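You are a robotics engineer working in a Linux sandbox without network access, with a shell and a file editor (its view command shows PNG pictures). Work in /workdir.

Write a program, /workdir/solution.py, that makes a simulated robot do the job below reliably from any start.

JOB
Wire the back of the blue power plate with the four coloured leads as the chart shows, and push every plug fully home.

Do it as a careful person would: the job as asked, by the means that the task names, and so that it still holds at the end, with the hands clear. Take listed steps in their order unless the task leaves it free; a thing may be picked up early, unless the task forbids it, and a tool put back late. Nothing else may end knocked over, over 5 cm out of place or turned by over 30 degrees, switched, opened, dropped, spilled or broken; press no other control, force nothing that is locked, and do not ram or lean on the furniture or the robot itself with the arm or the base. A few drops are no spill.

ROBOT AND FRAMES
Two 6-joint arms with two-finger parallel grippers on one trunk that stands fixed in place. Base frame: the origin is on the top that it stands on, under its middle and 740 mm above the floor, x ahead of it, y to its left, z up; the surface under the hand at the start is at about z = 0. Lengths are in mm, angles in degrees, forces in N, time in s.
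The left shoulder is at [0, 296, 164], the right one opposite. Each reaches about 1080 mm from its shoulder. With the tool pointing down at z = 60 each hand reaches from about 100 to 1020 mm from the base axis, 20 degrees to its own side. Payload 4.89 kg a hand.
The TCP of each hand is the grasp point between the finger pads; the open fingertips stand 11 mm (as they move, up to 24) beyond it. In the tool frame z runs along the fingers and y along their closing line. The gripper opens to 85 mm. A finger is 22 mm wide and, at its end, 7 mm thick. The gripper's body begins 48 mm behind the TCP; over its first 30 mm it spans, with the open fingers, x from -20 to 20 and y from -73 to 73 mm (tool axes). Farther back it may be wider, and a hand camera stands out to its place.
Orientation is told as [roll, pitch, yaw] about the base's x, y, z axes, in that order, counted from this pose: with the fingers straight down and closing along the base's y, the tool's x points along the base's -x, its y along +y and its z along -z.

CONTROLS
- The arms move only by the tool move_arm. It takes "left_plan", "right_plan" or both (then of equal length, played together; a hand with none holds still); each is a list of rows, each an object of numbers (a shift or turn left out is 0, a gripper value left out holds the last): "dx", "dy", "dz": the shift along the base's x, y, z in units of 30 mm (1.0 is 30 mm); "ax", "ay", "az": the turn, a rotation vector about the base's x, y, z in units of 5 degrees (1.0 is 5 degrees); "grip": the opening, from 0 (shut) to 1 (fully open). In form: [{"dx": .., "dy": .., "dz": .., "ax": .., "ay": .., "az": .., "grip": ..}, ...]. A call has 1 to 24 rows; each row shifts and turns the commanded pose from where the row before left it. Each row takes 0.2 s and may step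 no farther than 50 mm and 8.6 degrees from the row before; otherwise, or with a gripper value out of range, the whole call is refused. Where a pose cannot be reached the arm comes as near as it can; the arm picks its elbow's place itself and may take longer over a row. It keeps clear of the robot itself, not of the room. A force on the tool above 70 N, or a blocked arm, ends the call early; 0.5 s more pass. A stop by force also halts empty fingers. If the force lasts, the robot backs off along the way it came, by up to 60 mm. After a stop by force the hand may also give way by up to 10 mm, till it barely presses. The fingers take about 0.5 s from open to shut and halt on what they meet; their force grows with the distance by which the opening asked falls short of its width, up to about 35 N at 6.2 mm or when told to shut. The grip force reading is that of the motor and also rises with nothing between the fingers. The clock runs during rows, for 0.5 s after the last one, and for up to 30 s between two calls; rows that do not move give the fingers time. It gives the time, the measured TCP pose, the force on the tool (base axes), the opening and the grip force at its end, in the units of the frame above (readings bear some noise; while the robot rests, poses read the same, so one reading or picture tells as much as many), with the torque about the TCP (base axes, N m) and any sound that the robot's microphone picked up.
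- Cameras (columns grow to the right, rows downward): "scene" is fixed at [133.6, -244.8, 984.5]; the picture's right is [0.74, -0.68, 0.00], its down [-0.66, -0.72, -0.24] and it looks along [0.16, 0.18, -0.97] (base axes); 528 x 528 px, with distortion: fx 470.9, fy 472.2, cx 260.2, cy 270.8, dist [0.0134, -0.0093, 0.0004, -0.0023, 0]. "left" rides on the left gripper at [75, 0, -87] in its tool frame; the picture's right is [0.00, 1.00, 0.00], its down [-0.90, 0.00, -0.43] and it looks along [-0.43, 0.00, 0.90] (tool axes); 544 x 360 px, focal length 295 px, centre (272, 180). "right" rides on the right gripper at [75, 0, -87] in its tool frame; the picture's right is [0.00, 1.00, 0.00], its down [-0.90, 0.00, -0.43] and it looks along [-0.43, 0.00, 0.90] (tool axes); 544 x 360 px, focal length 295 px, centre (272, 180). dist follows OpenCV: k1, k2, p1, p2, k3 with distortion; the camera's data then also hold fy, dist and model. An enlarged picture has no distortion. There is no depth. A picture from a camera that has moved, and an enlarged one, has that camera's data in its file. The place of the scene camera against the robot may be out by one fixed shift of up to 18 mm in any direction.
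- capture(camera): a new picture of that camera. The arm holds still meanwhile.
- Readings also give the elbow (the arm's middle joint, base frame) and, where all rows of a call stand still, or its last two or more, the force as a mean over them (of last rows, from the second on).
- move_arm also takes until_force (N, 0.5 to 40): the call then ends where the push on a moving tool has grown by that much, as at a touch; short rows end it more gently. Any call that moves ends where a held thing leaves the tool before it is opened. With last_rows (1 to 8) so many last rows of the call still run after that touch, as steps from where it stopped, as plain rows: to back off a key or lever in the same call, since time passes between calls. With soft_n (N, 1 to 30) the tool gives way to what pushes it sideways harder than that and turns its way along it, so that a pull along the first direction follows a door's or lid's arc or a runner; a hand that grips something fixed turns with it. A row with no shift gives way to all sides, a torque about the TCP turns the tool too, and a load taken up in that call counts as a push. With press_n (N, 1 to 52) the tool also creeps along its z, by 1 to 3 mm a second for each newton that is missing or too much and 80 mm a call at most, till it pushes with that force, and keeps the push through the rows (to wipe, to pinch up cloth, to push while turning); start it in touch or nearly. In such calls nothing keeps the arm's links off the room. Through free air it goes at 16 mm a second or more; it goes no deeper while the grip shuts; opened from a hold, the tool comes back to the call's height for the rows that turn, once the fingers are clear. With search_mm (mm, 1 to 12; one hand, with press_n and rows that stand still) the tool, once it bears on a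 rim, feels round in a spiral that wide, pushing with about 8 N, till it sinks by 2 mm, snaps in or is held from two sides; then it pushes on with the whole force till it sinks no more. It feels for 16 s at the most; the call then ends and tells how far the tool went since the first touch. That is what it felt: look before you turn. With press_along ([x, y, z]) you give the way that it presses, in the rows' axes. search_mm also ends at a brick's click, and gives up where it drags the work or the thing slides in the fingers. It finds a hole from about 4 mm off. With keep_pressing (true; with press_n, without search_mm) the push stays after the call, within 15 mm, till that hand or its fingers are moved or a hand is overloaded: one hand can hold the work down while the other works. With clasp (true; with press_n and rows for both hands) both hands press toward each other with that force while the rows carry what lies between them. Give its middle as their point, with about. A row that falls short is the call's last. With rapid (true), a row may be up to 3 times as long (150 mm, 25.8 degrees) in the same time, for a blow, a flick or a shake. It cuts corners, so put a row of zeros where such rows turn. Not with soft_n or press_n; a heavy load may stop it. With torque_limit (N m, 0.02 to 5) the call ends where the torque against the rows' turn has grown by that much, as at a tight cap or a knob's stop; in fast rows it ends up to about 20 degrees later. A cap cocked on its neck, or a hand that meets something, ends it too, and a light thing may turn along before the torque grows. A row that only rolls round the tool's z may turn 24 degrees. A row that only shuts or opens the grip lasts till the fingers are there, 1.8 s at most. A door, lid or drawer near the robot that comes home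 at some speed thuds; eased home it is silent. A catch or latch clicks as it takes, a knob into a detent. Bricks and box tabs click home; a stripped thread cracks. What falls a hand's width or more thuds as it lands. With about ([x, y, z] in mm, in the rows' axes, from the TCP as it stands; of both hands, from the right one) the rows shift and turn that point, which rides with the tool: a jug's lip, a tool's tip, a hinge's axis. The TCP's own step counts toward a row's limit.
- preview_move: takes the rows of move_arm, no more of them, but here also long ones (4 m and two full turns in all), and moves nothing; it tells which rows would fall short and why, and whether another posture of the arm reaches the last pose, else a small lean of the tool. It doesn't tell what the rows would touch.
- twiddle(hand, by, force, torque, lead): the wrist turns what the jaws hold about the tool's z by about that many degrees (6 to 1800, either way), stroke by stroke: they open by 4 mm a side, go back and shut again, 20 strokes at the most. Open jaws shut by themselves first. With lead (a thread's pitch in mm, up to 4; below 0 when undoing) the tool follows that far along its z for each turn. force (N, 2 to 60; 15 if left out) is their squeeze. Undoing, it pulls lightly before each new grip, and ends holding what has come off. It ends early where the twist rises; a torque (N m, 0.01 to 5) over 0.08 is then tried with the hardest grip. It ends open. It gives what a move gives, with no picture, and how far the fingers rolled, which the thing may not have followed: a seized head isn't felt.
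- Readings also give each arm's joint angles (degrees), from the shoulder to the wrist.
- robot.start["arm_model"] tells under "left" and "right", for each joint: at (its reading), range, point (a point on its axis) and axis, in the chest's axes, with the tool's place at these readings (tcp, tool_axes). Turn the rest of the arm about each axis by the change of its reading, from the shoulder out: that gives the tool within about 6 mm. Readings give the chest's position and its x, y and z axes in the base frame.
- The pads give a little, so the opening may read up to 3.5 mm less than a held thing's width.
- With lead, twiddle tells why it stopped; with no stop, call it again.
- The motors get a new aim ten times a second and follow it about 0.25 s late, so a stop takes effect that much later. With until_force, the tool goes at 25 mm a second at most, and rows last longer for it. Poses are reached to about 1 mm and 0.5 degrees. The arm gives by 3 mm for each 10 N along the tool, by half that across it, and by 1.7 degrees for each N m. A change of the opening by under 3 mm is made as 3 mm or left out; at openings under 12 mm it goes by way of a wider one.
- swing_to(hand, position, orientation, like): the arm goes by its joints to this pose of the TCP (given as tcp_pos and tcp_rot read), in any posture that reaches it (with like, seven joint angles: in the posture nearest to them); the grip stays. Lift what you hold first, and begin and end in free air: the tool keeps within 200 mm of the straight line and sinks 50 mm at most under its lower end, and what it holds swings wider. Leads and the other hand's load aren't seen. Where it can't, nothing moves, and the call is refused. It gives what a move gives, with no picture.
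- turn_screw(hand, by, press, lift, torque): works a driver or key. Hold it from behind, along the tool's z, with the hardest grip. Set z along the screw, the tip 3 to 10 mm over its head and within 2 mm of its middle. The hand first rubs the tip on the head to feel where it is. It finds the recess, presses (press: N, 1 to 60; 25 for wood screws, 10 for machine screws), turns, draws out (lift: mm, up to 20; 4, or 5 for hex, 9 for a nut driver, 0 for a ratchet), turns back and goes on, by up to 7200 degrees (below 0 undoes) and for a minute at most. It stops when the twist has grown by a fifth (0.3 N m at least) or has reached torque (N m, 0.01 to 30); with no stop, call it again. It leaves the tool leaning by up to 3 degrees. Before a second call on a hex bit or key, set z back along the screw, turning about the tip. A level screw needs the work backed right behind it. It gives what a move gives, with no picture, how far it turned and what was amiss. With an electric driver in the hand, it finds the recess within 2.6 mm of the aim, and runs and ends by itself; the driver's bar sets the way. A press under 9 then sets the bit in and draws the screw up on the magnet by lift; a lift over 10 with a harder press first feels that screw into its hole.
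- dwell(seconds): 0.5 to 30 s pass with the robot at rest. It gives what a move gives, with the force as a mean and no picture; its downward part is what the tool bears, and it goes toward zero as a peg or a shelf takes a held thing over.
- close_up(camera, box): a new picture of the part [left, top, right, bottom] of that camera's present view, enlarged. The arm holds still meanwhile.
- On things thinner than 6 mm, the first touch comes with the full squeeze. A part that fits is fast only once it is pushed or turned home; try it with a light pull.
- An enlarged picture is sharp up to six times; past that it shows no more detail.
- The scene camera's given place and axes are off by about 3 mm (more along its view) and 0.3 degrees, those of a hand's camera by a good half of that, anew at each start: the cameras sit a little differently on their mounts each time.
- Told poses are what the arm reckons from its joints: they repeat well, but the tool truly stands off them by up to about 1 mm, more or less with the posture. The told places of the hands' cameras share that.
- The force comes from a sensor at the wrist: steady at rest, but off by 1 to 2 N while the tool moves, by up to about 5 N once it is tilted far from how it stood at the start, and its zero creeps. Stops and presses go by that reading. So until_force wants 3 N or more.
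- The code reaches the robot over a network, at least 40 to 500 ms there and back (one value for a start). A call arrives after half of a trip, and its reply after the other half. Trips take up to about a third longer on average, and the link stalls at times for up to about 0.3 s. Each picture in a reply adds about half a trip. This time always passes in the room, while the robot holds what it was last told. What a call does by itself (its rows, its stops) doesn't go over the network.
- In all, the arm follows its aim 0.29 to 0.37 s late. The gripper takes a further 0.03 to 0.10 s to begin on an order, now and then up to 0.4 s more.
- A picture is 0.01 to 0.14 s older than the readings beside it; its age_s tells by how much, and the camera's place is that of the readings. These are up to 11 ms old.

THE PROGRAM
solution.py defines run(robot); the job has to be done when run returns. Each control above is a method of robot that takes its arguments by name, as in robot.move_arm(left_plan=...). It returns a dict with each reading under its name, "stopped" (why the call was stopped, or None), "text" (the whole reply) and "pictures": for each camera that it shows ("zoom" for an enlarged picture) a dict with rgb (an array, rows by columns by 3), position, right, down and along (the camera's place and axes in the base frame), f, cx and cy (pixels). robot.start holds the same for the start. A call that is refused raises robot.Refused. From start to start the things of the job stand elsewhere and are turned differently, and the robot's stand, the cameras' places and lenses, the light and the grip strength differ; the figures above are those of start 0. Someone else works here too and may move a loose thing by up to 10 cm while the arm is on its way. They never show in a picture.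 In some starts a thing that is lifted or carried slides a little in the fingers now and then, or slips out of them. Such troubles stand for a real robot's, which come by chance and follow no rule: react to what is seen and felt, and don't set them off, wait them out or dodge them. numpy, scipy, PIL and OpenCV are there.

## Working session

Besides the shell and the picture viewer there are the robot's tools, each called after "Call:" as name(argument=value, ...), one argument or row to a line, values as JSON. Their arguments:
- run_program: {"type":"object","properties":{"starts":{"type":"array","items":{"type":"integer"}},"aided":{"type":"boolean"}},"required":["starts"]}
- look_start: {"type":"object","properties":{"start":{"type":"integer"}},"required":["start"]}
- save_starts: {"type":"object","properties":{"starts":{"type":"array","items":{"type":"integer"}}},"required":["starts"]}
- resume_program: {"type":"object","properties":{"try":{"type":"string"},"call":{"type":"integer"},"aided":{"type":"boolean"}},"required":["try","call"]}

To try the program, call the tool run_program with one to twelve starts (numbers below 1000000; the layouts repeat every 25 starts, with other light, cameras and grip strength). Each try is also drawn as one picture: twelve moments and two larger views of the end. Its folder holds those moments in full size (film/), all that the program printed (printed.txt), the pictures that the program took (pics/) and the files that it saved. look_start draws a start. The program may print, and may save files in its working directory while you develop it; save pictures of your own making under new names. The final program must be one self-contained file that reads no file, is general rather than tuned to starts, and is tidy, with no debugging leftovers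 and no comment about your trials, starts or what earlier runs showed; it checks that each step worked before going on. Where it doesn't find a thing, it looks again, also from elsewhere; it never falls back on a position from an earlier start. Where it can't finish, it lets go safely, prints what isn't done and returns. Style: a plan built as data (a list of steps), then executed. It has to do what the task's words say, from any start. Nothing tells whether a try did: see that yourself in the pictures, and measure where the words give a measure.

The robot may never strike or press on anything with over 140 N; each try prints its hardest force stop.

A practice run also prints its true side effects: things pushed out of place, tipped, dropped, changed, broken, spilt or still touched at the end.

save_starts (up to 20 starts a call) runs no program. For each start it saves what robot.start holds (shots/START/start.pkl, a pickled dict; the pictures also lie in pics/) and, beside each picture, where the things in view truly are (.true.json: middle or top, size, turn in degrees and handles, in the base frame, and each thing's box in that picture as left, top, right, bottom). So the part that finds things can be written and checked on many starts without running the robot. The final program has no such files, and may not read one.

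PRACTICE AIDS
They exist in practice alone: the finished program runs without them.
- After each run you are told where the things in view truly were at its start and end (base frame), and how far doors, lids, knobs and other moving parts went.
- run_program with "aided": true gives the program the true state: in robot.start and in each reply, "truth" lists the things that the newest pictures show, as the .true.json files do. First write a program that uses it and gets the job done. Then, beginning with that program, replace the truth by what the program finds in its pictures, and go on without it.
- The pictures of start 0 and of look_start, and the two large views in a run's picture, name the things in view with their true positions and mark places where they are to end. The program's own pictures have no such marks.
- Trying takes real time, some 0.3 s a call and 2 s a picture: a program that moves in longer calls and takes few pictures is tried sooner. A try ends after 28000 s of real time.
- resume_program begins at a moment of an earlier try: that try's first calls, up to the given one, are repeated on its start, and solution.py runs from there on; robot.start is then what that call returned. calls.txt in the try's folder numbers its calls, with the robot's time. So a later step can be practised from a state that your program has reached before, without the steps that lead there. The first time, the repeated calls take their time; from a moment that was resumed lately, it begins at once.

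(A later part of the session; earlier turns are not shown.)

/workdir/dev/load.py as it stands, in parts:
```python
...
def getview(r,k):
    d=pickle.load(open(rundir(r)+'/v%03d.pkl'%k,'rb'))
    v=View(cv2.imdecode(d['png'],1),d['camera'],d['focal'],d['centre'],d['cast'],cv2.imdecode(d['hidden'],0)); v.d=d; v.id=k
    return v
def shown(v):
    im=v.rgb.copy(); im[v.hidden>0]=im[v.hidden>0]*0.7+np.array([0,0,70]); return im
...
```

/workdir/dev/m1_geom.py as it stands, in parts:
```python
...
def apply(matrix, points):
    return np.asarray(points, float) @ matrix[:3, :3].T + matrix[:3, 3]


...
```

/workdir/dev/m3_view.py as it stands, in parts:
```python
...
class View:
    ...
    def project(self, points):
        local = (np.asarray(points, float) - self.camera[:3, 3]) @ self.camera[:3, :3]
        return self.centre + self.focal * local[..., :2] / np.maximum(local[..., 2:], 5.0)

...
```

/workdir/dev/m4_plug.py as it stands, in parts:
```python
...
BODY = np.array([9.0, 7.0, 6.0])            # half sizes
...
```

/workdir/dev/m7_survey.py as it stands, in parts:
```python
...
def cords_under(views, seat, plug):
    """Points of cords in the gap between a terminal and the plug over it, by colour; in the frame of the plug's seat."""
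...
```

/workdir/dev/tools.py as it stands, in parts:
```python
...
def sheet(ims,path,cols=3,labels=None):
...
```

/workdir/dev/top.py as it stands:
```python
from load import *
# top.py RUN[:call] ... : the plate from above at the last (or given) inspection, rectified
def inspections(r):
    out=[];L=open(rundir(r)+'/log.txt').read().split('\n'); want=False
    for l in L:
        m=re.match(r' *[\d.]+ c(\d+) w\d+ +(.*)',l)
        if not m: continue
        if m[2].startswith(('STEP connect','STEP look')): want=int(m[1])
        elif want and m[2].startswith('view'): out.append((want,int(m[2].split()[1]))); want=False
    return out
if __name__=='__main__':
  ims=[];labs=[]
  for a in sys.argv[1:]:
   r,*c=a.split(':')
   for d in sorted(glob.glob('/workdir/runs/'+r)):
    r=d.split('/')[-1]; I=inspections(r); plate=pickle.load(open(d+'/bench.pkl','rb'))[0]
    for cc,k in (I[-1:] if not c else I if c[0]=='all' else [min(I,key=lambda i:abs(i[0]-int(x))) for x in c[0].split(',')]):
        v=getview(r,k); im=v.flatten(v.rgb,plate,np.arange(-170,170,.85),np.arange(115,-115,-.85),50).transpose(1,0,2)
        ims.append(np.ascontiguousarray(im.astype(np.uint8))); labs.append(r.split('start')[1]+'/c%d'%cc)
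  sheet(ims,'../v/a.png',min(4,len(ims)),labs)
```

```bash
cd /workdir/dev; python3 top.py '021_start*'; python3 lg.py '021_start10[348]' -q;  python3 lg.py '021_start122' -q
```

```text
021_start103 c33 YELLOW1: ex24:0.88(30,-175,6) <c62  85.2 right hand out of reach, approached as far as the arm can: row 8 (row 8: the arm would meet the robot's b> ex27:0.78(187,-113,6) {L p6.5 [30 -175] PIN23 t10 m6.2 [-150 110] s45} o4.0 P(60,130) !c80 laid left [-100. 130. 40.] 4.0 !c82 the plug cannot be handed over 
c82 YELLOW1: ex43:0.79(50,72,12)~ ex46:0.75(-76,134,9)~ {L p0.0 [-77 135] PIN22 t0 m1.4 [-150 110] s0} o4.0 P(80,-140) s0 switchOUT-105 ih51:0.54[0,0,0,0,0,0] U52/3:y142 !c145 unwind 30.0 ih55:0.53[-1,0,0,0,0,0] U56/3:b39 !c155 sweep 50 0 1 ih59:0.52[-1,0,0,0,0,0] U60/3:b25 ins(-1,0,-0)S pr-0.5(+0.9) 
c173 YELLOW2: ex72:0.84(91,-158,6) {R p8.3 [91 -158] PIN22 t4 o14 m7.2 [50 -110] s-15} <c202 rce': 7 13.6  3 : changed> o4.0(dz3) bp76:0.84[-2,1,-1,-1,0,0] s0 socketL-105 ih77:0.52[-1,0,-1,0,0,0] U78/3:y145 !c228 unwind 45.0 ih81:0.50[-1,0,-1,0,0,0] U82/3:y260 !c240 sweep 50 0 1 ih85:0.49[-2,0,-1,0,0,0] U86/3:y141 !c253 unwind 90.0 ih89:0.53[-1,0,-1,0,0,0] U90/3:b80 !c264 sweep 50 0 -1 ih93:0.39[0,0,0,0,0,0] U94/3:b89 !c274 sweep 50 0 1 ih97:0.50[-1,0,-1,0,0,0] U98/3:b92 ins(-0,-0,-0)S pr-0.2  pr-0.4  pr-0.2 
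c301 BLACK1: ex110:0.83(241,70,5) ex113:0.81(269,7,5) {R p8.0 [269 8] cord24 t14 o14 m3.4 [-100 110] s15} o1.9 held117:0.77[0,-2,-1,5,23,-9] P(100,-155) s15 inletN-90 U121/3:b45 !c367 unwind 90.0 U125/3:b210 !c380 sweep 50 0 1 U129/3:b237 !c391 unwind -90.0 U133/3:b42 !c403 sweep 50 0 -1 U137/3:b18 ins(-1,2,-0)S pr-0.2 
c423 BLACK2: ex149:0.75(27,-183,7) {R p3.3 [27 -184] PIN22 t15 m8.2 [0 -55] s0} o4.0 TW98 s0 socketN-45 ih154:0.52[1,0,1,0,0,0] !c471 NO ROUTE right [286.28 -931.12 424.5 ] [69.54 -270.83 207.69] U155/1:b62 ih156:0.51[1,0,0,0,0,0] !c474 NO ROUTE right [286.28 -931.12 424.5 ] [69.54 -270.83 207.69] U157/1:b54 !c474 sweep 50 0 1 !c479 NO ROUTE right [286.28 -931.12 424.5 ] [69.54 -270.83 207.69] U159/1:b52 ih160:0.52[1,0,1,0,0,0] !c482 NO ROUTE right [286.28 -931.12 424.5 ] [69.54 -270.83 207.69] U161/1:b53 !c482 sweep 50 -20 -1 ih162:0.52[1,0,1,0,0,0] !c487 NO ROUTE right [286.28 -931.12 424.5 ] [69.54 -270.83 207.69] U163/1:b56 !c487 sweep 50 -20 1 ih164:0.52[1,0,1,0,0,0] !c492 NO ROUTE right [286.28 -931.12 424.5 ] [69.54 -270.83 207.69] U165/1:b53 ins(-1,-1,1)S pr-0.1  pr0.0  pr0.3(+1.2) !seen166:0.72,z0.1 
c513 RED1: ex178:0.82(2,-118,6) ex181:0.74(-67,-100,9) {L p1.2 [2 -119] PIN-22 t0 m3.1 [-150 110] s0} o4.0 held185:0.75 P(-100,130) s0 switchIN105 ih188:0.54[0,0,0,0,0,0] U189/3:b88 !c581 sweep 50 0 1 ih192:0.54[-1,0,0,0,0,0] U193/3:b78 !c592 sweep 50 -20 1 ih196:0.54[0,0,0,0,0,0] U197/3:b89 !c603 sweep 50 0 1 ih200:0.53[0,0,0,0,0,0] U201/3:b44 !c615 sweep 50 -60 -1 ih204:0.52[-1,0,0,0,0,0] U205/3:b50 !c626 sweep 50 0 1 ih208:0.54[0,0,0,0,0,0] U209/3:b103 ins(1,1,-0)S pr-0.4 
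c646 RED2: ex221:0.75(-130,150,5) {L p0.6 [-130 150] PIN22 t4 m3.4 [-100 110] s0} o4.0 s0 inletL75 ih226:0.52[-1,0,0,0,0,0] U227/3:r132 !c700 unwind -90.0 ih230:0.52[-1,0,0,0,0,0] U231/3:b37 !c712 sweep 50 0 1 ih234:0.50[-1,0,0,0,0,0] U235/3:b32 !c723 sweep 50 0 1 ih238:0.52[0,0,0,0,0,0] ins(-2,0,1)S pr-0.3  pr-0.3  pr-0.4 
c748 GREEN1: ex251:0.68(-181,138,5) ex254:0.65(-259,222,6) {R p0.0 [-181 139] PIN22 t1 m2.6 [-150 110] s-15} o4.0 P(80,130) s0 inletE135 ih259:0.54[-1,0,0,0,0,0] U260/3:g171 !c807 unwind -45.0 ih263:0.54[-1,0,0,0,0,0] U264/3:b80 !c817 sweep 16 -20 1 ih267:0.54[-1,0,0,0,0,0] U268/3:b75 !c826 sweep 50 60 1 ih271:0.53[-1,0,0,0,0,0] U272/3:b85 !c836 sweep 50 -60 -1 ih275:0.53[-1,0,0,0,0,0] U276/3:g107 !c847 sweep 50 -40 1 ih279:0.53[-1,0,0,0,0,0] U280/3:g65 ins(-0,-2,1)S pr0.1 
c864 GREEN2: ex292:0.67(-39,87,7) {L p1.1 [-51 128] TUG0 t0 LAY} o1.2 !c902 laid left [-100. 115. 40.] 1.2 
c904 GREEN2: ex307:0.67(-90,83,6) {R p7.8 [-91 83] cord-4 t26 m7.2 [0 110] s15} o1.9 held311:0.78[12,6,-4,7,9,25] TW131 s0 socketE105 ih314:0.52[0,0,0,0,0,0] U315/3:y517 !c962 sweep 50 60 1 ih318:0.46[0,0,0,0,0,0] U319/3:y474 !c974 sweep 50 60 1 ih322:0.46[0,0,0,0,0,0] U323/3:y509 !c985 sweep 35 20 1 ih326:0.53[0,0,0,0,0,0] U327/3:y418 !c995 sweep 50 0 -1 <c996 rce': 7 12.1  13 : changed> ih330:0.47[0,0,0,0,0,0] U331/3:y549 !c1008 sweep 35 40 1 ih334:0.50[0,0,0,0,0,0] U335/3:y439 ins(-0,-0,2)S pr1.0(+1.9)  pr-0.3  pr1.0(+1.2) !seen338:0.63,z3.3 !c1077 a plug that is not home cannot be drawn out  pr1.2(+2.3) !seen341:0.58,z0.9 
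c1087 LOOK THE PLATE OVER:  pr0.0  pr-0.2(+1.4) !seen347:0.77,z-0.9  pr-0.1  pr-0.1(+2.3) !seen350:0.64,z0.0  pr-0.1  pr-0.3 
021_start104 c34 YELLOW1: ex24:0.79(124,-105,5) ex27:0.86(155,-61,5) P(60,-215) {R p6.3 [124 -105] cord28 t15 LAY} o2.4 P(60,-215) !c73 laid right [-40. -170. 40.] 2.0 
c75 YELLOW1: ex40:0.85(94,-194,7) ex43:0.84(-30,-201,6) {L p1.0 [-31 -202] PIN-22 t0 m2.5 [-150 0] s0} o4.0 held47:0.80[1,2,2,-6,0,-1] P(-40,-155) s0 switchOUT-105 ih50:0.46[0,0,0,0,0,0] U51/3:y113 !c139 unwind -90.0 ih54:0.53[0,0,0,0,0,0] U55/3:b158 !c151 sweep 50 0 1 ih58:0.52[0,0,0,0,0,0] U59/3:b175 !c162 sweep 50 0 1 ih62:0.52[0,0,0,0,0,0] U63/3:b164 !c172 sweep 50 0 -1 ih66:0.49[0,0,0,0,0,0] U67/3:y145 !c182 sweep 50 0 1 ih70:0.50[0,0,0,0,0,0] U71/3:y154 ins(-1,-1,5)S pr-0.8(+4.3) 
c200 YELLOW2: ex83:0.78(-11,-139,10)~ {L p3.2 [-12 -139] cord19 t0 LAY} o1.2 !c232 laid left [-60. -155. 40.] 1.2 
c234 YELLOW2: ex96:0.85(-38,-164,11)~ {R p6.9 [-38 -164] cord53 t15 m5.1 [0 -110] s0} o2.0 held100:0.82[11,18,29,35,-146,90] held103:0.82[17,4,-4,13,-18,31] held106:0.83[1,3,0,1,-32,7] !c289 laid right [-80. -125. 40.] 2.0 !c291 the plug cannot be handed over 
c291 YELLOW2: ex118:0.72(-123,-106,11)~ {R p8.3 [-123 -107] cord-25 t39 o14 m3.1 [-50 -110] s0} o2.0 held122:0.82[1,-3,2,-10,147,-2] held125:0.81[6,7,-3,26,-122,0] held128:0.79[5,-2,4,-3,-29,17] s15 socketL-165 U132/3:b67 !c369 sweep 50 0 1 U136/3:b73 !c382 sweep 50 0 1 U140/3:b83 !c394 sweep 50 0 1 U144/3:b54 !c406 sweep 50 0 -1 U148/3:b81 !c418 sweep 50 0 1 U152/3:b62 ins(1,-0,1)S pr-0.4(+0.9)  pr-0.4  pr-0.4 
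c446 BLACK1: ex164:0.81(106,-113,5) ex167:0.81(34,-143,5) {L p0.0 [34 -143] PIN22 t0 m3.0 [-50 -110] s-15} o4.0 P(40,-200) s0 socketN-45 ih172:0.51[0,0,0,0,0,0] U173/3:b56 !c502 unwind 45.0 ih176:0.53[0,0,0,0,0,0] U177/3:b46 !c513 sweep 50 -60 1 ih180:0.52[0,0,0,0,0,0] U181/3:b38 !c523 unwind 30.0 ih184:0.52[0,0,0,0,0,0] ins(1,-1,0)S pr-0.8 
c541 BLACK2: ex197:0.76(94,-203,5) {L p1.6 [94 -203] PIN22 t3 m3.9 [0 -110] s0} o4.0 TW96 s0 inletN-105 ih202:0.49[-1,0,-1,0,0,0] U203/3:b181 !c595 unwind 30.0 ih206:0.51[-1,0,-1,0,0,0] U207/3:b190 !c607 sweep 50 0 1 ih210:0.50[-1,0,-1,0,0,0] U211/3:b196 !c619 unwind -45.0 ih214:0.48[-1,0,-1,0,0,0] U215/3:b77 !c630 sweep 50 0 -1 ih218:0.49[-1,0,-1,0,0,0] U219/3:b72 !c640 sweep 50 0 1 ih222:0.51[-1,0,-1,0,0,0] U223/3:b31 ins(0,-0,0)S pr-1.0  pr-1.0  pr-0.7 
c666 RED1: ex235:0.89(-80,118,4) ex238:0.87(-311,144,4) {R p4.2 [-80 119] PIN22 t3 m3.1 [-100 55] s0} o3.2(dz1) <c704 rce': 9 0.0  1 : the held thing left the tool> !c704 laid right [-91. 97. 39.] 0.0 !c706 the lead slipped out of the fingers 
c706 RED1: ex251:0.85(-75,124,4) ex254:0.84(-305,143,4) {L p5.8 [-75 124] PIN-22 t15 o14 m2.6 [-100 55] s0} o4.0 held258:0.80[-1,0,3,2,8,2] P(40,115) s-15 inletL75 U262/3:b36 !c771 sweep 50 0 1 U266/3:b26 !c781 sweep 50 0 1 U270/3:b33 !c791 sweep 50 0 1 U274/3:b42 !c801 sweep 50 0 -1 U278/3:b22 ins(2,-0,-1)S pr-1.3 
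c818 RED2: ex290:0.89(31,115,6) {R p0.0 [31 115] PIN22 t0 m2.1 [0 110] s0} o4.0 TW94 s0 switchIN90 ih295:0.47[0,0,0,0,0,0] U296/3:b76 !c869 sweep 50 0 1 ih299:0.52[-1,0,0,0,0,0] U300/3:r61 !c880 sweep 50 0 1 <c881 rce': 7 12.0  11 : changed> ih303:0.50[-1,0,0,0,0,0] U304/3:b67 !c892 sweep 50 0 1 <c893 rce': 7 12.0  11 : changed> ih307:0.52[-1,0,0,0,0,0] U308/3:r68 !c905 sweep 50 20 -1 <c906 rce': 7 12.0  12 : changed> ih311:0.50[0,0,0,0,0,0] U312/3:r91 !c918 sweep 50 0 1 <c919 rce': 7 12.0  11 : changed> ih315:0.50[0,0,0,0,0,0] U316/3:b101 ins(-1,0,2)S pr-0.4  pr-0.6  pr-0.5 
c946 GREEN1: ex328:0.77(-168,-118,5) ex331:0.79(-129,-190,5) {R p0.0 [-169 -119] PIN22 t2 m2.3 [-150 0] s0} o4.0 P(-120,115) s0 socketE105 ih336:0.53[0,0,0,0,0,0] U337/3:b51 !c1008 sweep 50 0 1 ih340:0.51[0,0,0,0,0,0] U341/3:b47 !c1018 sweep 50 0 1 ih344:0.52[0,0,0,0,0,0] U345/3:g104 !c1030 unwind -90.0 ih348:0.54[1,0,0,0,0,0] U349/3:b38 !c1041 sweep 50 0 -1 U353/3:b38 !c1051 sweep 50 0 1 U357/3:b25 ins(0,-2,-1)S pr-0.3 
021_start108 c33 YELLOW1: ex24:0.83(156,95,6) ex27:0.77(182,-58,8) {R p0.2 [156 95] PIN22 t1 m3.1 [-50 110] s-15} o4.1 P(60,-140) s0 switchOUT-90 ih32:0.53[0,0,0,0,0,0] U33/3:b114 !c95 sweep 50 0 1 ih36:0.52[0,0,0,0,0,0] U37/3:y109 !c107 sweep 50 0 1 ih40:0.52[0,0,0,0,0,0] U41/3:b129 !c120 sweep 50 0 1 ih44:0.52[0,0,0,0,0,0] U45/3:y140 !c133 sweep 50 0 -1 ih48:0.52[0,0,0,0,0,0] U49/3:y104 !c145 sweep 50 0 1 ih52:0.52[0,0,0,0,0,0] U53/3:y121 ins(-2,1,1)S pr-0.1 
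c164 YELLOW2: ex65:0.83(79,-147,7) {L p1.2 [80 -148] PIN22 t3 m4.4 [50 -110] s0} o4.1 s0 socketL-105 ih70:0.50[-1,0,0,0,0,0] U71/3:y94 !c218 unwind 30.0 ih74:0.49[-1,0,0,0,0,0] U75/3:b70 !c230 sweep 50 0 1 ih78:0.50[-1,0,-1,0,0,0] U79/3:b32 !c241 sweep 50 0 1 ih82:0.52[-1,0,0,0,0,0] U83/3:b61 !c253 sweep 50 0 -1 ih86:0.50[-1,0,0,0,0,0] U87/3:b47 !c264 sweep 50 0 1 ih90:0.50[-1,0,0,0,0,0] U91/3:b97 ins(-0,-1,1)S pr-0.1(+0.9)  pr-0.3  pr-0.1 
c291 BLACK1: ex103:0.82(279,-12,5) ex106:0.85(265,58,4) {R p3.1 [279 -13] PIN22 t15 o14 m3.3 [-100 110] s0} o4.1 P(80,-185) s0 inletN-90 ih111:0.49[-1,0,-1,0,0,0] <c351  85.3 right hand out of reach, approached as far as the arm can: row 8 (row 8: the arm would meet the robot's b> U112/3:b224 !c354 unwind 45.0 ih115:0.51[-1,0,-1,0,0,0] U116/3:b160 !c366 sweep 50 0 1 ih119:0.52[-1,0,-1,0,0,0] U120/3:b173 !c377 unwind 90.0 ih123:0.48[0,0,0,0,0,0] U124/3:b104 !c389 sweep 50 0 -1 ih127:0.52[-1,0,-1,0,0,0] U128/3:b90 !c400 sweep 50 0 1 ih131:0.50[-1,0,-1,0,0,0] U132/3:b126 ins(-0,-0,3)S pr-0.1(+1.8) 
c417 BLACK2: ex144:0.82(25,-150,7) {L p1.0 [26 -151] PIN23 t14 m6.9 [50 -110] s0} o4.1 <c451 rce': 9 0.0  2 : the held thing left the tool> !c451 laid left [34. -127. 63.] 0.0 !c453 the lead slipped out of the fingers 
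c453 BLACK2: ex157:0.82(26,-146,8)~ {L p3.8 [27 -147] PIN23 t16 m6.7 [50 -110] s0} o4.1 TW-97 s0 socketN15 U163/3:b47 !c508 unwind -60.0 ih166:0.50[1,0,1,0,0,0] U167/3:b97 !c519 sweep 50 -60 1 ih170:0.53[1,0,1,0,0,0] U171/3:b32 !c530 unwind -90.0 ih174:0.52[1,0,1,0,0,0] U175/3:b49 !c541 sweep 50 0 -1 ih178:0.54[1,0,1,0,0,0] U179/3:b49 !c552 sweep 50 0 1 ih182:0.54[1,0,1,0,0,0] U183/3:b34 ins(-0,2,-0)S pr-0.3  pr-0.2  pr-0.3 
c577 RED1: ex195:0.75(-110,111,9)~ ex198:0.72(14,152,7) {L p0.0 [15 152] PIN22 t2 m2.8 [-50 110] s0} o4.1 P(40,130) s0 inletL105 ih203:0.49[-1,0,-1,0,0,0] U204/3:b60 !c636 sweep 50 0 1 ih207:0.52[-1,0,-1,0,0,0] U208/3:b90 !c646 sweep 50 0 1 ih211:0.50[-1,0,-1,0,0,0] U212/3:b92 !c657 sweep 50 0 1 ih215:0.50[-1,0,-1,0,0,0] U216/3:r54 !c667 sweep 50 0 -1 ih219:0.50[-1,0,-1,0,0,0] U220/3:b91 !c678 sweep 50 0 1 ih223:0.52[-1,0,-1,0,0,0] U224/3:r56 ins(2,0,-1)S pr-0.3 
c696 RED2: ex236:0.76(-7,177,9)~ {R p6.4 [-8 178] cord-28 t5 m4.6 [0 110] s15} o1.4 held240:0.71[7,14,-25,47,17,25] s0 switchIN105 ih243:0.52[0,0,0,0,0,0] U244/3:r70 !c754 unwind 90.0 ih247:0.52[0,0,0,0,0,0] U248/3:b9 ins(0,1,-0)S pr-0.3  pr-0.5  pr-0.1 
c780 GREEN1: ex260:0.64(-61,-109,7) ex263:0.70(-23,-163,5) {L p1.6 [-23 -163] PIN23 t3 m4.5 [-100 110] s0} o4.1 P(-120,130) s0 socketE105 ih268:0.50[-1,0,-1,0,0,0] U269/3:b43 !c843 sweep 50 -60 1 ih272:0.50[-1,0,0,0,0,0] U273/3:b80 !c854 sweep 50 0 1 ih276:0.48[-1,0,0,0,0,0] U277/3:b37 !c865 sweep 50 0 1 ih280:0.44[-1,0,0,0,0,0] U281/3:b57 !c875 sweep 50 60 -1 ih284:0.48[-1,0,0,0,0,0] U285/3:b60 !c886 sweep 50 0 1 ih288:0.53[-1,0,0,0,0,0] U289/3:b54 ins(1,0,0)S pr-0.2 
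c904 GREEN2: ex301:0.68(-118,123,9) {L p0.4 [-118 123] PIN22 t10 m4.0 [-100 110] s0} o4.1 TW-93 s0 inletE135 ih306:0.52[-1,0,-1,0,0,0] U307/3:g163 !c956 unwind -60.0 ih310:0.50[-1,0,-1,0,0,0] U311/3:g147 !c967 sweep 50 -20 1 ih314:0.52[-1,0,-1,0,0,0] U315/3:g133 !c978 unwind 45.0 ih318:0.50[-1,0,-1,0,0,0] U319/3:g97 !c989 sweep 50 -60 -1 ih322:0.50[-1,0,-1,0,0,0] U323/3:g111 !c1000 sweep 16 -60 1 ih326:0.50[-1,0,-1,0,0,0] U327/3:g151 ins(1,0,0)S pr-0.1  pr-0.1  pr-0.4 
021_start122 c33 YELLOW1: ex24:0.93(296,79,6) ex27:0.83(285,44,6) {R p1.2 [296 80] PIN22 t2 m3.2 [-50 110] s0} o4.0 P(-20,-125) s0o12.5 socketL-105 ih32:0.53[-1,0,-1,0,0,0] U33/3:b66 !c95 sweep 50 0 1 ih36:0.52[-1,0,-1,0,0,0] U37/3:y88 !c108 sweep 50 0 1 ih40:0.51[-1,0,0,0,0,0] U41/3:b63 !c121 sweep 50 0 1 ih44:0.51[-1,0,0,0,0,0] U45/3:b81 !c133 sweep 50 0 -1 ih48:0.50[-1,0,0,0,0,0] U49/3:b75 !c145 sweep 50 0 1 ih52:0.51[-1,0,0,0,0,0] U53/3:b64 ins(-0,-0,-0)S pr-0.9 
c164 YELLOW2: ex65:0.89(8,-166,7) {R p7.1 [8 -167] cord19 t19 m6.4 [0 -110] s15} <c194 rce': 7 22.0  3 : changed> o2.0 held69:0.74[1,0,0,22,-153,1] held72:0.69[1,0,2,-16,122,3] held75:0.71[5,0,0,14,-120,-1] !c219 laid right [20. 130. 40.] 2.0 !c221 the plug cannot be handed over 
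c221 YELLOW2: ex87:0.71(56,71,8)~ {R p3.4 [56 71] PIN22 t15 o14 m5.0 [50 -55] s15} o4.0 bp91:0.70[1,1,2,0,1,0] TW-104 s0 switchOUT-75 ih92:0.48[1,0,0,0,0,0] U93/3:b94 !c273 sweep 50 -20 1 ih96:0.48[1,0,0,0,0,0] U97/3:b74 !c284 sweep 50 0 1 ih100:0.51[1,0,0,0,0,0] U101/3:b64 !c297 sweep 50 0 1 ih104:0.50[1,0,0,0,0,0] U105/3:b107 !c307 sweep 50 0 -1 ih108:0.49[1,0,0,0,0,0] U109/3:b57 !c318 sweep 50 0 1 ih112:0.49[1,0,0,0,0,0] U113/3:b69 ins(1,-2,1)S pr-0.5(+2.9)  pr-0.3(+1.6) !seen116:0.37,z0.1 !c379 a plug that is not home cannot be drawn out  pr-inf !c382 the plug is not in its terminal  pr-0.8(+1.4) !seen119:0.53,z-1.3 
c392 BLACK1: ex131:0.88(98,104,5) ex134:0.77(50,-117,5) {L p0.5 [50 -117] PIN22 t1 m3.4 [-50 110] s0} o4.0 P(100,-155) s0o12.5 inletN-105 ih139:0.52[-1,0,-1,0,0,0] !c448 NO ROUTE left [150.7 82. 250.75] [173.24 10.58 163.53] U140/3:b158 !c451 unwind -90.0 ih143:0.51[-1,0,0,0,0,0] U144/3:b86 !c463 sweep 50 0 1 ih147:0.47[0,0,0,0,0,0] U148/3:b80 !c474 unwind 90.0 ih151:0.51[-1,0,0,0,0,0] !c482 NO ROUTE left [150.7 82. 250.75] [173.24 10.58 163.53] U152/3:b145 !c485 sweep 50 0 -1 ih155:0.50[-1,0,0,0,0,0] !c493 NO ROUTE left [150.7 82. 250.75] [173.24 10.58 163.53] U156/3:b170 !c496 sweep 50 0 1 ih159:0.51[-1,0,0,0,0,0] !c504 NO ROUTE left [150.7 82. 250.75] [173.24 10.58 163.53] U160/3:b126 ins(1,2,-0)S pr-0.4 
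c515 BLACK2: ex172:0.86(52,-170,6) {R p1.8 [53 -171] PIN22 t15 m6.5 [-0 -55] s0} o4.0 TW-125 s0 socketN-165 ih177:0.51[-1,0,-1,0,0,0] U178/3:b28 !c567 unwind -60.0 ih181:0.50[-1,0,-1,0,0,0] U182/3:b198 ih185:0.52[0,0,0,0,0,0] U186/3:b227 !c590 unwind 60.0 ih189:0.51[-1,0,0,0,0,0] U190/3:b20 ins(1,1,0)S pr-0.7  pr-0.7  pr-0.6 
c615 RED1: ex202:0.77(-285,51,6) ex205:0.74(-82,-86,7) {R p4.2 [-82 -86] PIN22 t15 o14 m1.9 [-50 110] s0} o4.0 P(40,130) s0 inletL120 ih210:0.53[0,0,0,0,0,0] U211/3:r194 !c675 unwind -90.0 ih214:0.53[0,0,0,0,0,0] U215/3:r105 !c686 sweep 50 0 1 U219/3:b63 !c696 sweep 50 0 1 ih222:0.53[1,0,0,0,0,0] U223/3:b48 !c706 sweep 50 0 -1 ih226:0.53[0,0,0,0,0,0] U227/3:b70 !c717 sweep 50 0 1 ih230:0.53[1,0,0,0,0,0] U231/3:b71 ins(2,-0,1)S pr-0.7 
c735 RED2: ex243:0.85(-34,132,5) {L p4.7 [-34 133] cord20 t4 o14 LAY} o2.0 !c768 laid left [40. 130. 40.] 2.0 
c770 RED2: ex256:0.84(33,142,11)~ {L p4.5 [33 142] cord20 t14 LAY} o2.5 !c804 laid left [-220. 115. 40.] 2.5 
c806 RED2: ex269:0.83(-218,124,7) {L p0.0 [-219 124] PIN23 t2 m5.8 [-100 110] s0} o4.0 TW-101 s0o12.8 switchIN105 ih274:0.48[0,0,0,0,0,0] U275/3:r312 !c861 unwind -90.0 ih278:0.53[0,0,0,0,0,0] U279/3:r357 !c873 sweep 50 0 1 <c874 rce': 7 12.0  10 : changed> ih282:0.47[0,0,0,0,0,0] U283/3:r297 !c884 unwind 90.0 ih286:0.50[0,0,0,0,0,0] U287/3:r419 !c896 sweep 50 0 -1 <c897 rce': 7 12.0  13 : changed> ih290:0.48[0,0,0,0,0,0] U291/3:r334 !c908 sweep 50 0 1 <c909 rce': 7 12.0  11 : changed> ih294:0.51[0,0,0,0,0,0] U295/3:r344 ins(1,0,2)S pr-0.2(+1.6)  pr-0.2  pr-0.2(+2.5) !seen298:0.77,z-0.1 
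c940 GREEN1: ex310:0.83(-161,-86,5) ex313:0.86(-63,108,5) {R p0.0 [-64 109] PIN22 t2 m2.0 [-50 110] s0} <c975 rce': 7 22.0  3 : changed> o4.0 P(-100,130) s0 socketE105 ih318:0.53[0,0,0,0,0,0] U319/3:b61 !c1001 sweep 50 0 1 <c1002 rce': 7 12.0  11 : changed> ih322:0.53[0,0,0,0,0,0] U323/3:g53 !c1012 sweep 50 0 1 ih326:0.51[0,0,0,0,0,0] U327/3:b58 !c1023 sweep 50 0 1 ih330:0.51[0,0,0,0,0,0] U331/3:b44 !c1033 sweep 50 -60 -1 ih334:0.53[0,0,0,0,0,0] U335/3:b49 !c1045 sweep 50 0 1 ih338:0.51[0,0,0,0,0,0] U339/3:b52 ins(-1,1,2)S pr-0.5 
c1064 GREEN2: ex351:0.68(-150,185,7)~ {L p6.2 [-151 186] cord26 t21 m5.9 [-100 110] s15} o1.5 held355:0.81[8,4,3,-31,41,23] s-15 inletE60 U359/3:b76 !c1122 sweep 50 60 1 U363/3:b82 !c1133 sweep 50 -60 1 U367/3:b54 !c1144 sweep 50 -60 1 U371/3:b74 !c1155 sweep 50 40 -1 U375/3:b73 !c1165 sweep 50 60 1 U379/3:b61 ins(2,0,0)S pr-0.3  pr-0.3  pr-0.0 
c1196 YELLOW2: ex394:0.67(-40,22,36)~ !c1226 the fingers cannot get at the lead 
c1226 YELLOW2: ex409:0.68(-39,22,35)~ !c1256 the fingers cannot get at the lead 
c1256 YELLOW2: ex424:0.67(-39,22,36)~ !c1286 the fingers cannot get at the lead 
c1286 YELLOW2: ex439:0.68(-39,22,36)~ !c1316 the fingers cannot get at the lead 
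c1316 YELLOW2: ex454:0.67(-40,22,35)~ !c1346 the fingers cannot get at the lead  !c1346 no plug is in it  !c1346 no plug is in it  pr-0.4  pr-0.3  pr-0.0  pr-0.6  pr-0.1(+1.7) !seen460:0.76,z-0.4 
c1378 YELLOW2: ex475:0.65(-40,22,35)~ {L p15.1 [-40 22] cord42 t13 m4.8 [50 -55] s15} o3.5 <c1410 rce': 9 3.5  1 : the held thing left the tool> <c1412 rce': 9 3.5  2 : changed> !c1413 laid left [-10. 45. 76.] 3.5 !c1415 the lead is caught 
c1415 YELLOW2: ex488:0.64(-38,21,35)~ !c1445 the fingers cannot get at the lead 
c1445 YELLOW2: ex503:0.64(-38,21,35)~ !c1475 the fingers cannot get at the lead 
c1475 YELLOW2: ex518:0.64(-38,21,36)~ !c1505 the fingers cannot get at the lead 
c1505 YELLOW2: ex533:0.64(-38,21,35)~ !c1535 the fingers cannot get at the lead  !c1535 no plug is in it  !c1535 no plug is in it  pr-0.6  pr-0.6  pr-0.5  pr-0.7  pr-0.8(+2.6) !seen539:0.76,z-0.9  pr-0.5  pr-0.5 
```

View /workdir/v/a.png

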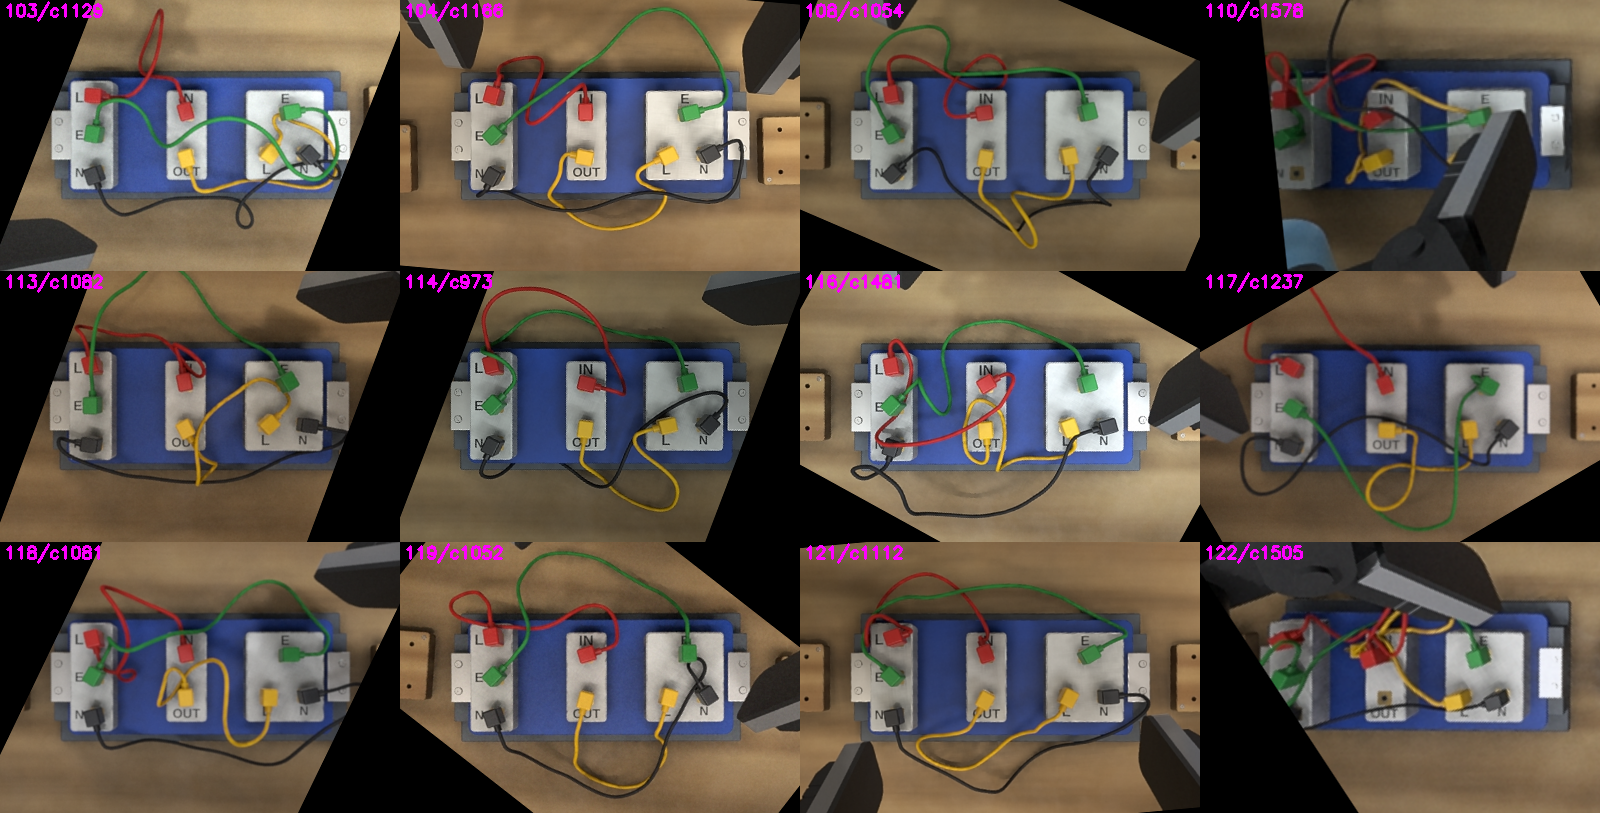

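```bash
cd /workdir/dev; cat > un.py <<'EOF'
from load import *
def looks(pat):
    for d in sorted(glob.glob('/workdir/runs/'+pat)):
        r=d.split('/')[-1]; P=pickle.load(open(d+'/plugs.pkl','rb')); last=-99
        for ids,seat,plug in pickle.load(open(d+'/unders.pkl','rb')):
            colour=[p[2] for p in P if p[1][0]<ids[0] and p[2]][-1]
            yield dict(r=r,ids=ids,seat=seat,plug=plug,colour=colour,first=ids[0]-last>2); last=ids[-1]
def crop(v,seat,r=20,s=4): return v.crop(apply(seat,(BODY[0]-4,0,0)),r,s)
if __name__=='__main__':
    L=[l for l in looks('021_start1[02][48]') if l['first']][:12]; ims=[]
    for l in L:
        V=[getview(l['r'],k) for k in l['ids']]; F=cords_under(V,l['seat'],l['plug'])
        for v in V:
            c=crop(v,l['seat'],22); im=shown(c)
            for col,P in F.items():
                for q in c.project(apply(l['seat'],P)): cv2.circle(im,tuple(q.round().astype(int)),0,(255,0,255) if col=='black' else (0,255,255),-1)
            ims.append(im)
    sheet(ims,'../v/a.png',9,None)
EOF
python3 un.py; sed -n '/    def paint/,/^def camera_of/p' m3_view.py; sed -n 1,40p m4_plug.py
```

```text
    def paint(self, mask, points, value=1):
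        """Fill the outline of a convex body."""
        outline = cv2.convexHull(np.round(self.project(points) * 8).astype(np.int32))
        return cv2.fillConvexPoly(mask, outline, value, shift=3)

    def hide(self, points):
        """Mark a convex body as blocking the view, if it is in front of the camera."""
        if np.all((points - self.camera[:3, 3]) @ self.camera[:3, 2] > 5):
            self.paint(self.hidden, points)

    def flatten(self, image, frame, xs, ys, height, outside=0.0):
        """An image of this view as it lies on a level of a frame, indexed by x and y."""
        return self.sample(image, self.project(apply(frame, lattice(xs, ys, [height])[:, :, 0])), outside)

    def crop(self, point, radius, scale):
        """The part around a point, resampled to so many pixels per mm."""
        factor, size = scale / self.scale(point), int(2 * radius * scale)
        offset = size / 2 - factor * self.project(point)
        warp = np.array([[factor, 0, offset[0]], [0, factor, offset[1]]])
        rgb = cv2.GaussianBlur(self.rgb, (0, 0), max(0.6, 0.6 / factor))
        return View(cv2.warpAffine(rgb, warp, (size, size), borderMode=cv2.BORDER_REPLICATE), self.camera,
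                    self.focal * factor, self.centre * factor + offset, self.cast,
                    cv2.warpAffine(self.hidden, warp, (size, size), flags=cv2.INTER_NEAREST, borderValue=1))

    def mask(self, colour):
        """How much each pixel looks like the named material, from 0 to 1."""
        warm, gold = np.moveaxis(chroma_of(self.rgb) - self.cast, 2, 0)
        light = self.rgb.max(axis=2).astype(np.float32)
        if colour == "red":
            return ramp(warm, 0.5, 0.75) * ramp(warm - gold, 0.35, 0.55)
        if colour == "green":
            return ramp(warm, -0.1, -0.35) * ramp(gold, -0.05, 0.15)
        if colour == "yellow":
            glare = ramp(self.rgb[..., 1].astype(np.float32), 228, 250)
            return ramp(gold + 0.25 * glare, 0.45, 0.7) * ramp(warm, 0.6, 0.45) * ramp(warm, -0.25, -0.1)
        if colour == "brass":
            return ramp(gold, 0.05, 0.2) * ramp(warm, 0.7, 0.45) * ramp(warm, -0.3, -0.1)
        if colour == "blue":
            return ramp(gold, -0.3, -0.5) * ramp(warm + gold, -0.6, -0.8)
        if colour == "white":
            return ramp(np.abs(warm + gold + 0.04), 0.36, 0.2) * ramp(np.abs(warm - gold), 0.4, 0.25) * ramp(light, 120, 160)
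        small = cv2.resize(self.rgb.max(axis=2), None, fx=30 / len(light), fy=30 / len(light), interpolation=cv2.INTER_AREA)
        gloom = np.log((cv2.resize(cv2.medianBlur(small, 19), light.shape[::-1]) + np.float32(4)) / (light + 4))
        pallor = WOOD_CHROMA.sum() - warm - gold
        black = (ramp(np.maximum(gloom, 0) / 0.95 + pallor / 0.3, 0.8, 1.2) * ramp(light - 60 * ramp(pallor, 0.46, 0.53), 175, 135)
                 * ramp(pallor, 0.95, 0.75) * ramp(np.abs(warm - gold), 0.45, 0.3))
        if colour == "wood":
            return ramp(np.abs(warm - 0.19), 0.16, 0.1) * ramp(np.abs(gold - 0.3), 0.19, 0.13) * (1 - black)
        return black


def triangulate(views, pixels, near):
    """The point closest to the rays through these pixels, drawn weakly toward a guess."""
    matrix, vector = 1e-3 * np.eye(3), 1e-3 * np.asarray(near, float)
    for view, pixel in zip(views, pixels):
        ray = view.rays(pixel)
        across = np.eye(3) - np.outer(ray, ray)
        matrix, vector = matrix + across, vector + across @ view.camera[:3, 3]
    return np.linalg.solve(matrix, vector)


def camera_of(shot):

# ---------------------------------------------------------------- plugs
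# A plug's frame sits in the middle of its body: x runs out along the pin, y out along the boot.

BODY = np.array([9.0, 7.0, 6.0])            # half sizes
PIN_TIP = np.array([19.0, 0.0, 0.0])
BOOT_X, BOOT_RADIUS = -1.0, 3.0


def plug_parts():
    ring = np.array([heading(a)[:2] for a in range(0, 360, 20)])
    rounding = 1.3 * unit([[1, 0, 0], [0, 1, 0], [0, 0, 1], [1, 1, 0], [1, 0, 1], [0, 1, 1], [1, 1, 1]])

    def sleeve(radius, stations):
        return np.array([[BOOT_X + radius * c, y, radius * s] for y in stations for c, s in ring])

    return {"body": np.vstack([sign * (BODY - 1.3 + rounding) for sign in box_corners((-1, -1, -1), (1, 1, 1))]),
            "boot": sleeve(BOOT_RADIUS, (7.0, 12.0)),
            "pin": np.array([[x, r * c, r * s] for x, r in ((9, 2.0), (17.6, 2.0), (19, 1.0)) for c, s in ring]),
            "cord": sleeve(2.2, (12.0, 15.0))}


PARTS = plug_parts()
FLAT_TURNS = [turn(a * UP) @ turn([flip, 0, 0]) for a in range(0, 360, 15) for flip in (0, 180)]
ANY_TURNS = [turn(a * UP) @ turn([0, dip, 0]) @ turn([roll, 0, 0]) for a in range(0, 360, 24)
             for dip, step in ((0, 30), (30, 36), (-30, 36), (60, 60), (-60, 60), (90, 360), (-90, 360))
             for roll in range(0, 360, step)]
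LOOKALIKE_TURNS = [pose(axes=turn(rotvec)) for rotvec in [(0, a, 0) for a in range(45, 360, 45)]
                   + [(a, 0, 0) for a in (90, 180, 270)] + [180 * heading(45)]]
NUDGES = [[pose(size * step[:3], turn(4 * size * step[3:])) for step in np.random.default_rng(k).normal(size=(12, 6))]
          for k, size in enumerate((2.5, 1.5, 0.8))]


class Plug:
    """A plug as it was seen: its pose, and which share of each part's outline showed in the pictures."""

    def __init__(self, colour, frame, shown):
        self.colour, self.frame, self.shown = colour, frame, shown
        self.position = frame[:3, 3]
        self.lowest = apply(frame, np.vstack([PARTS["body"], PARTS["pin"]]))[:, 2].min()
```

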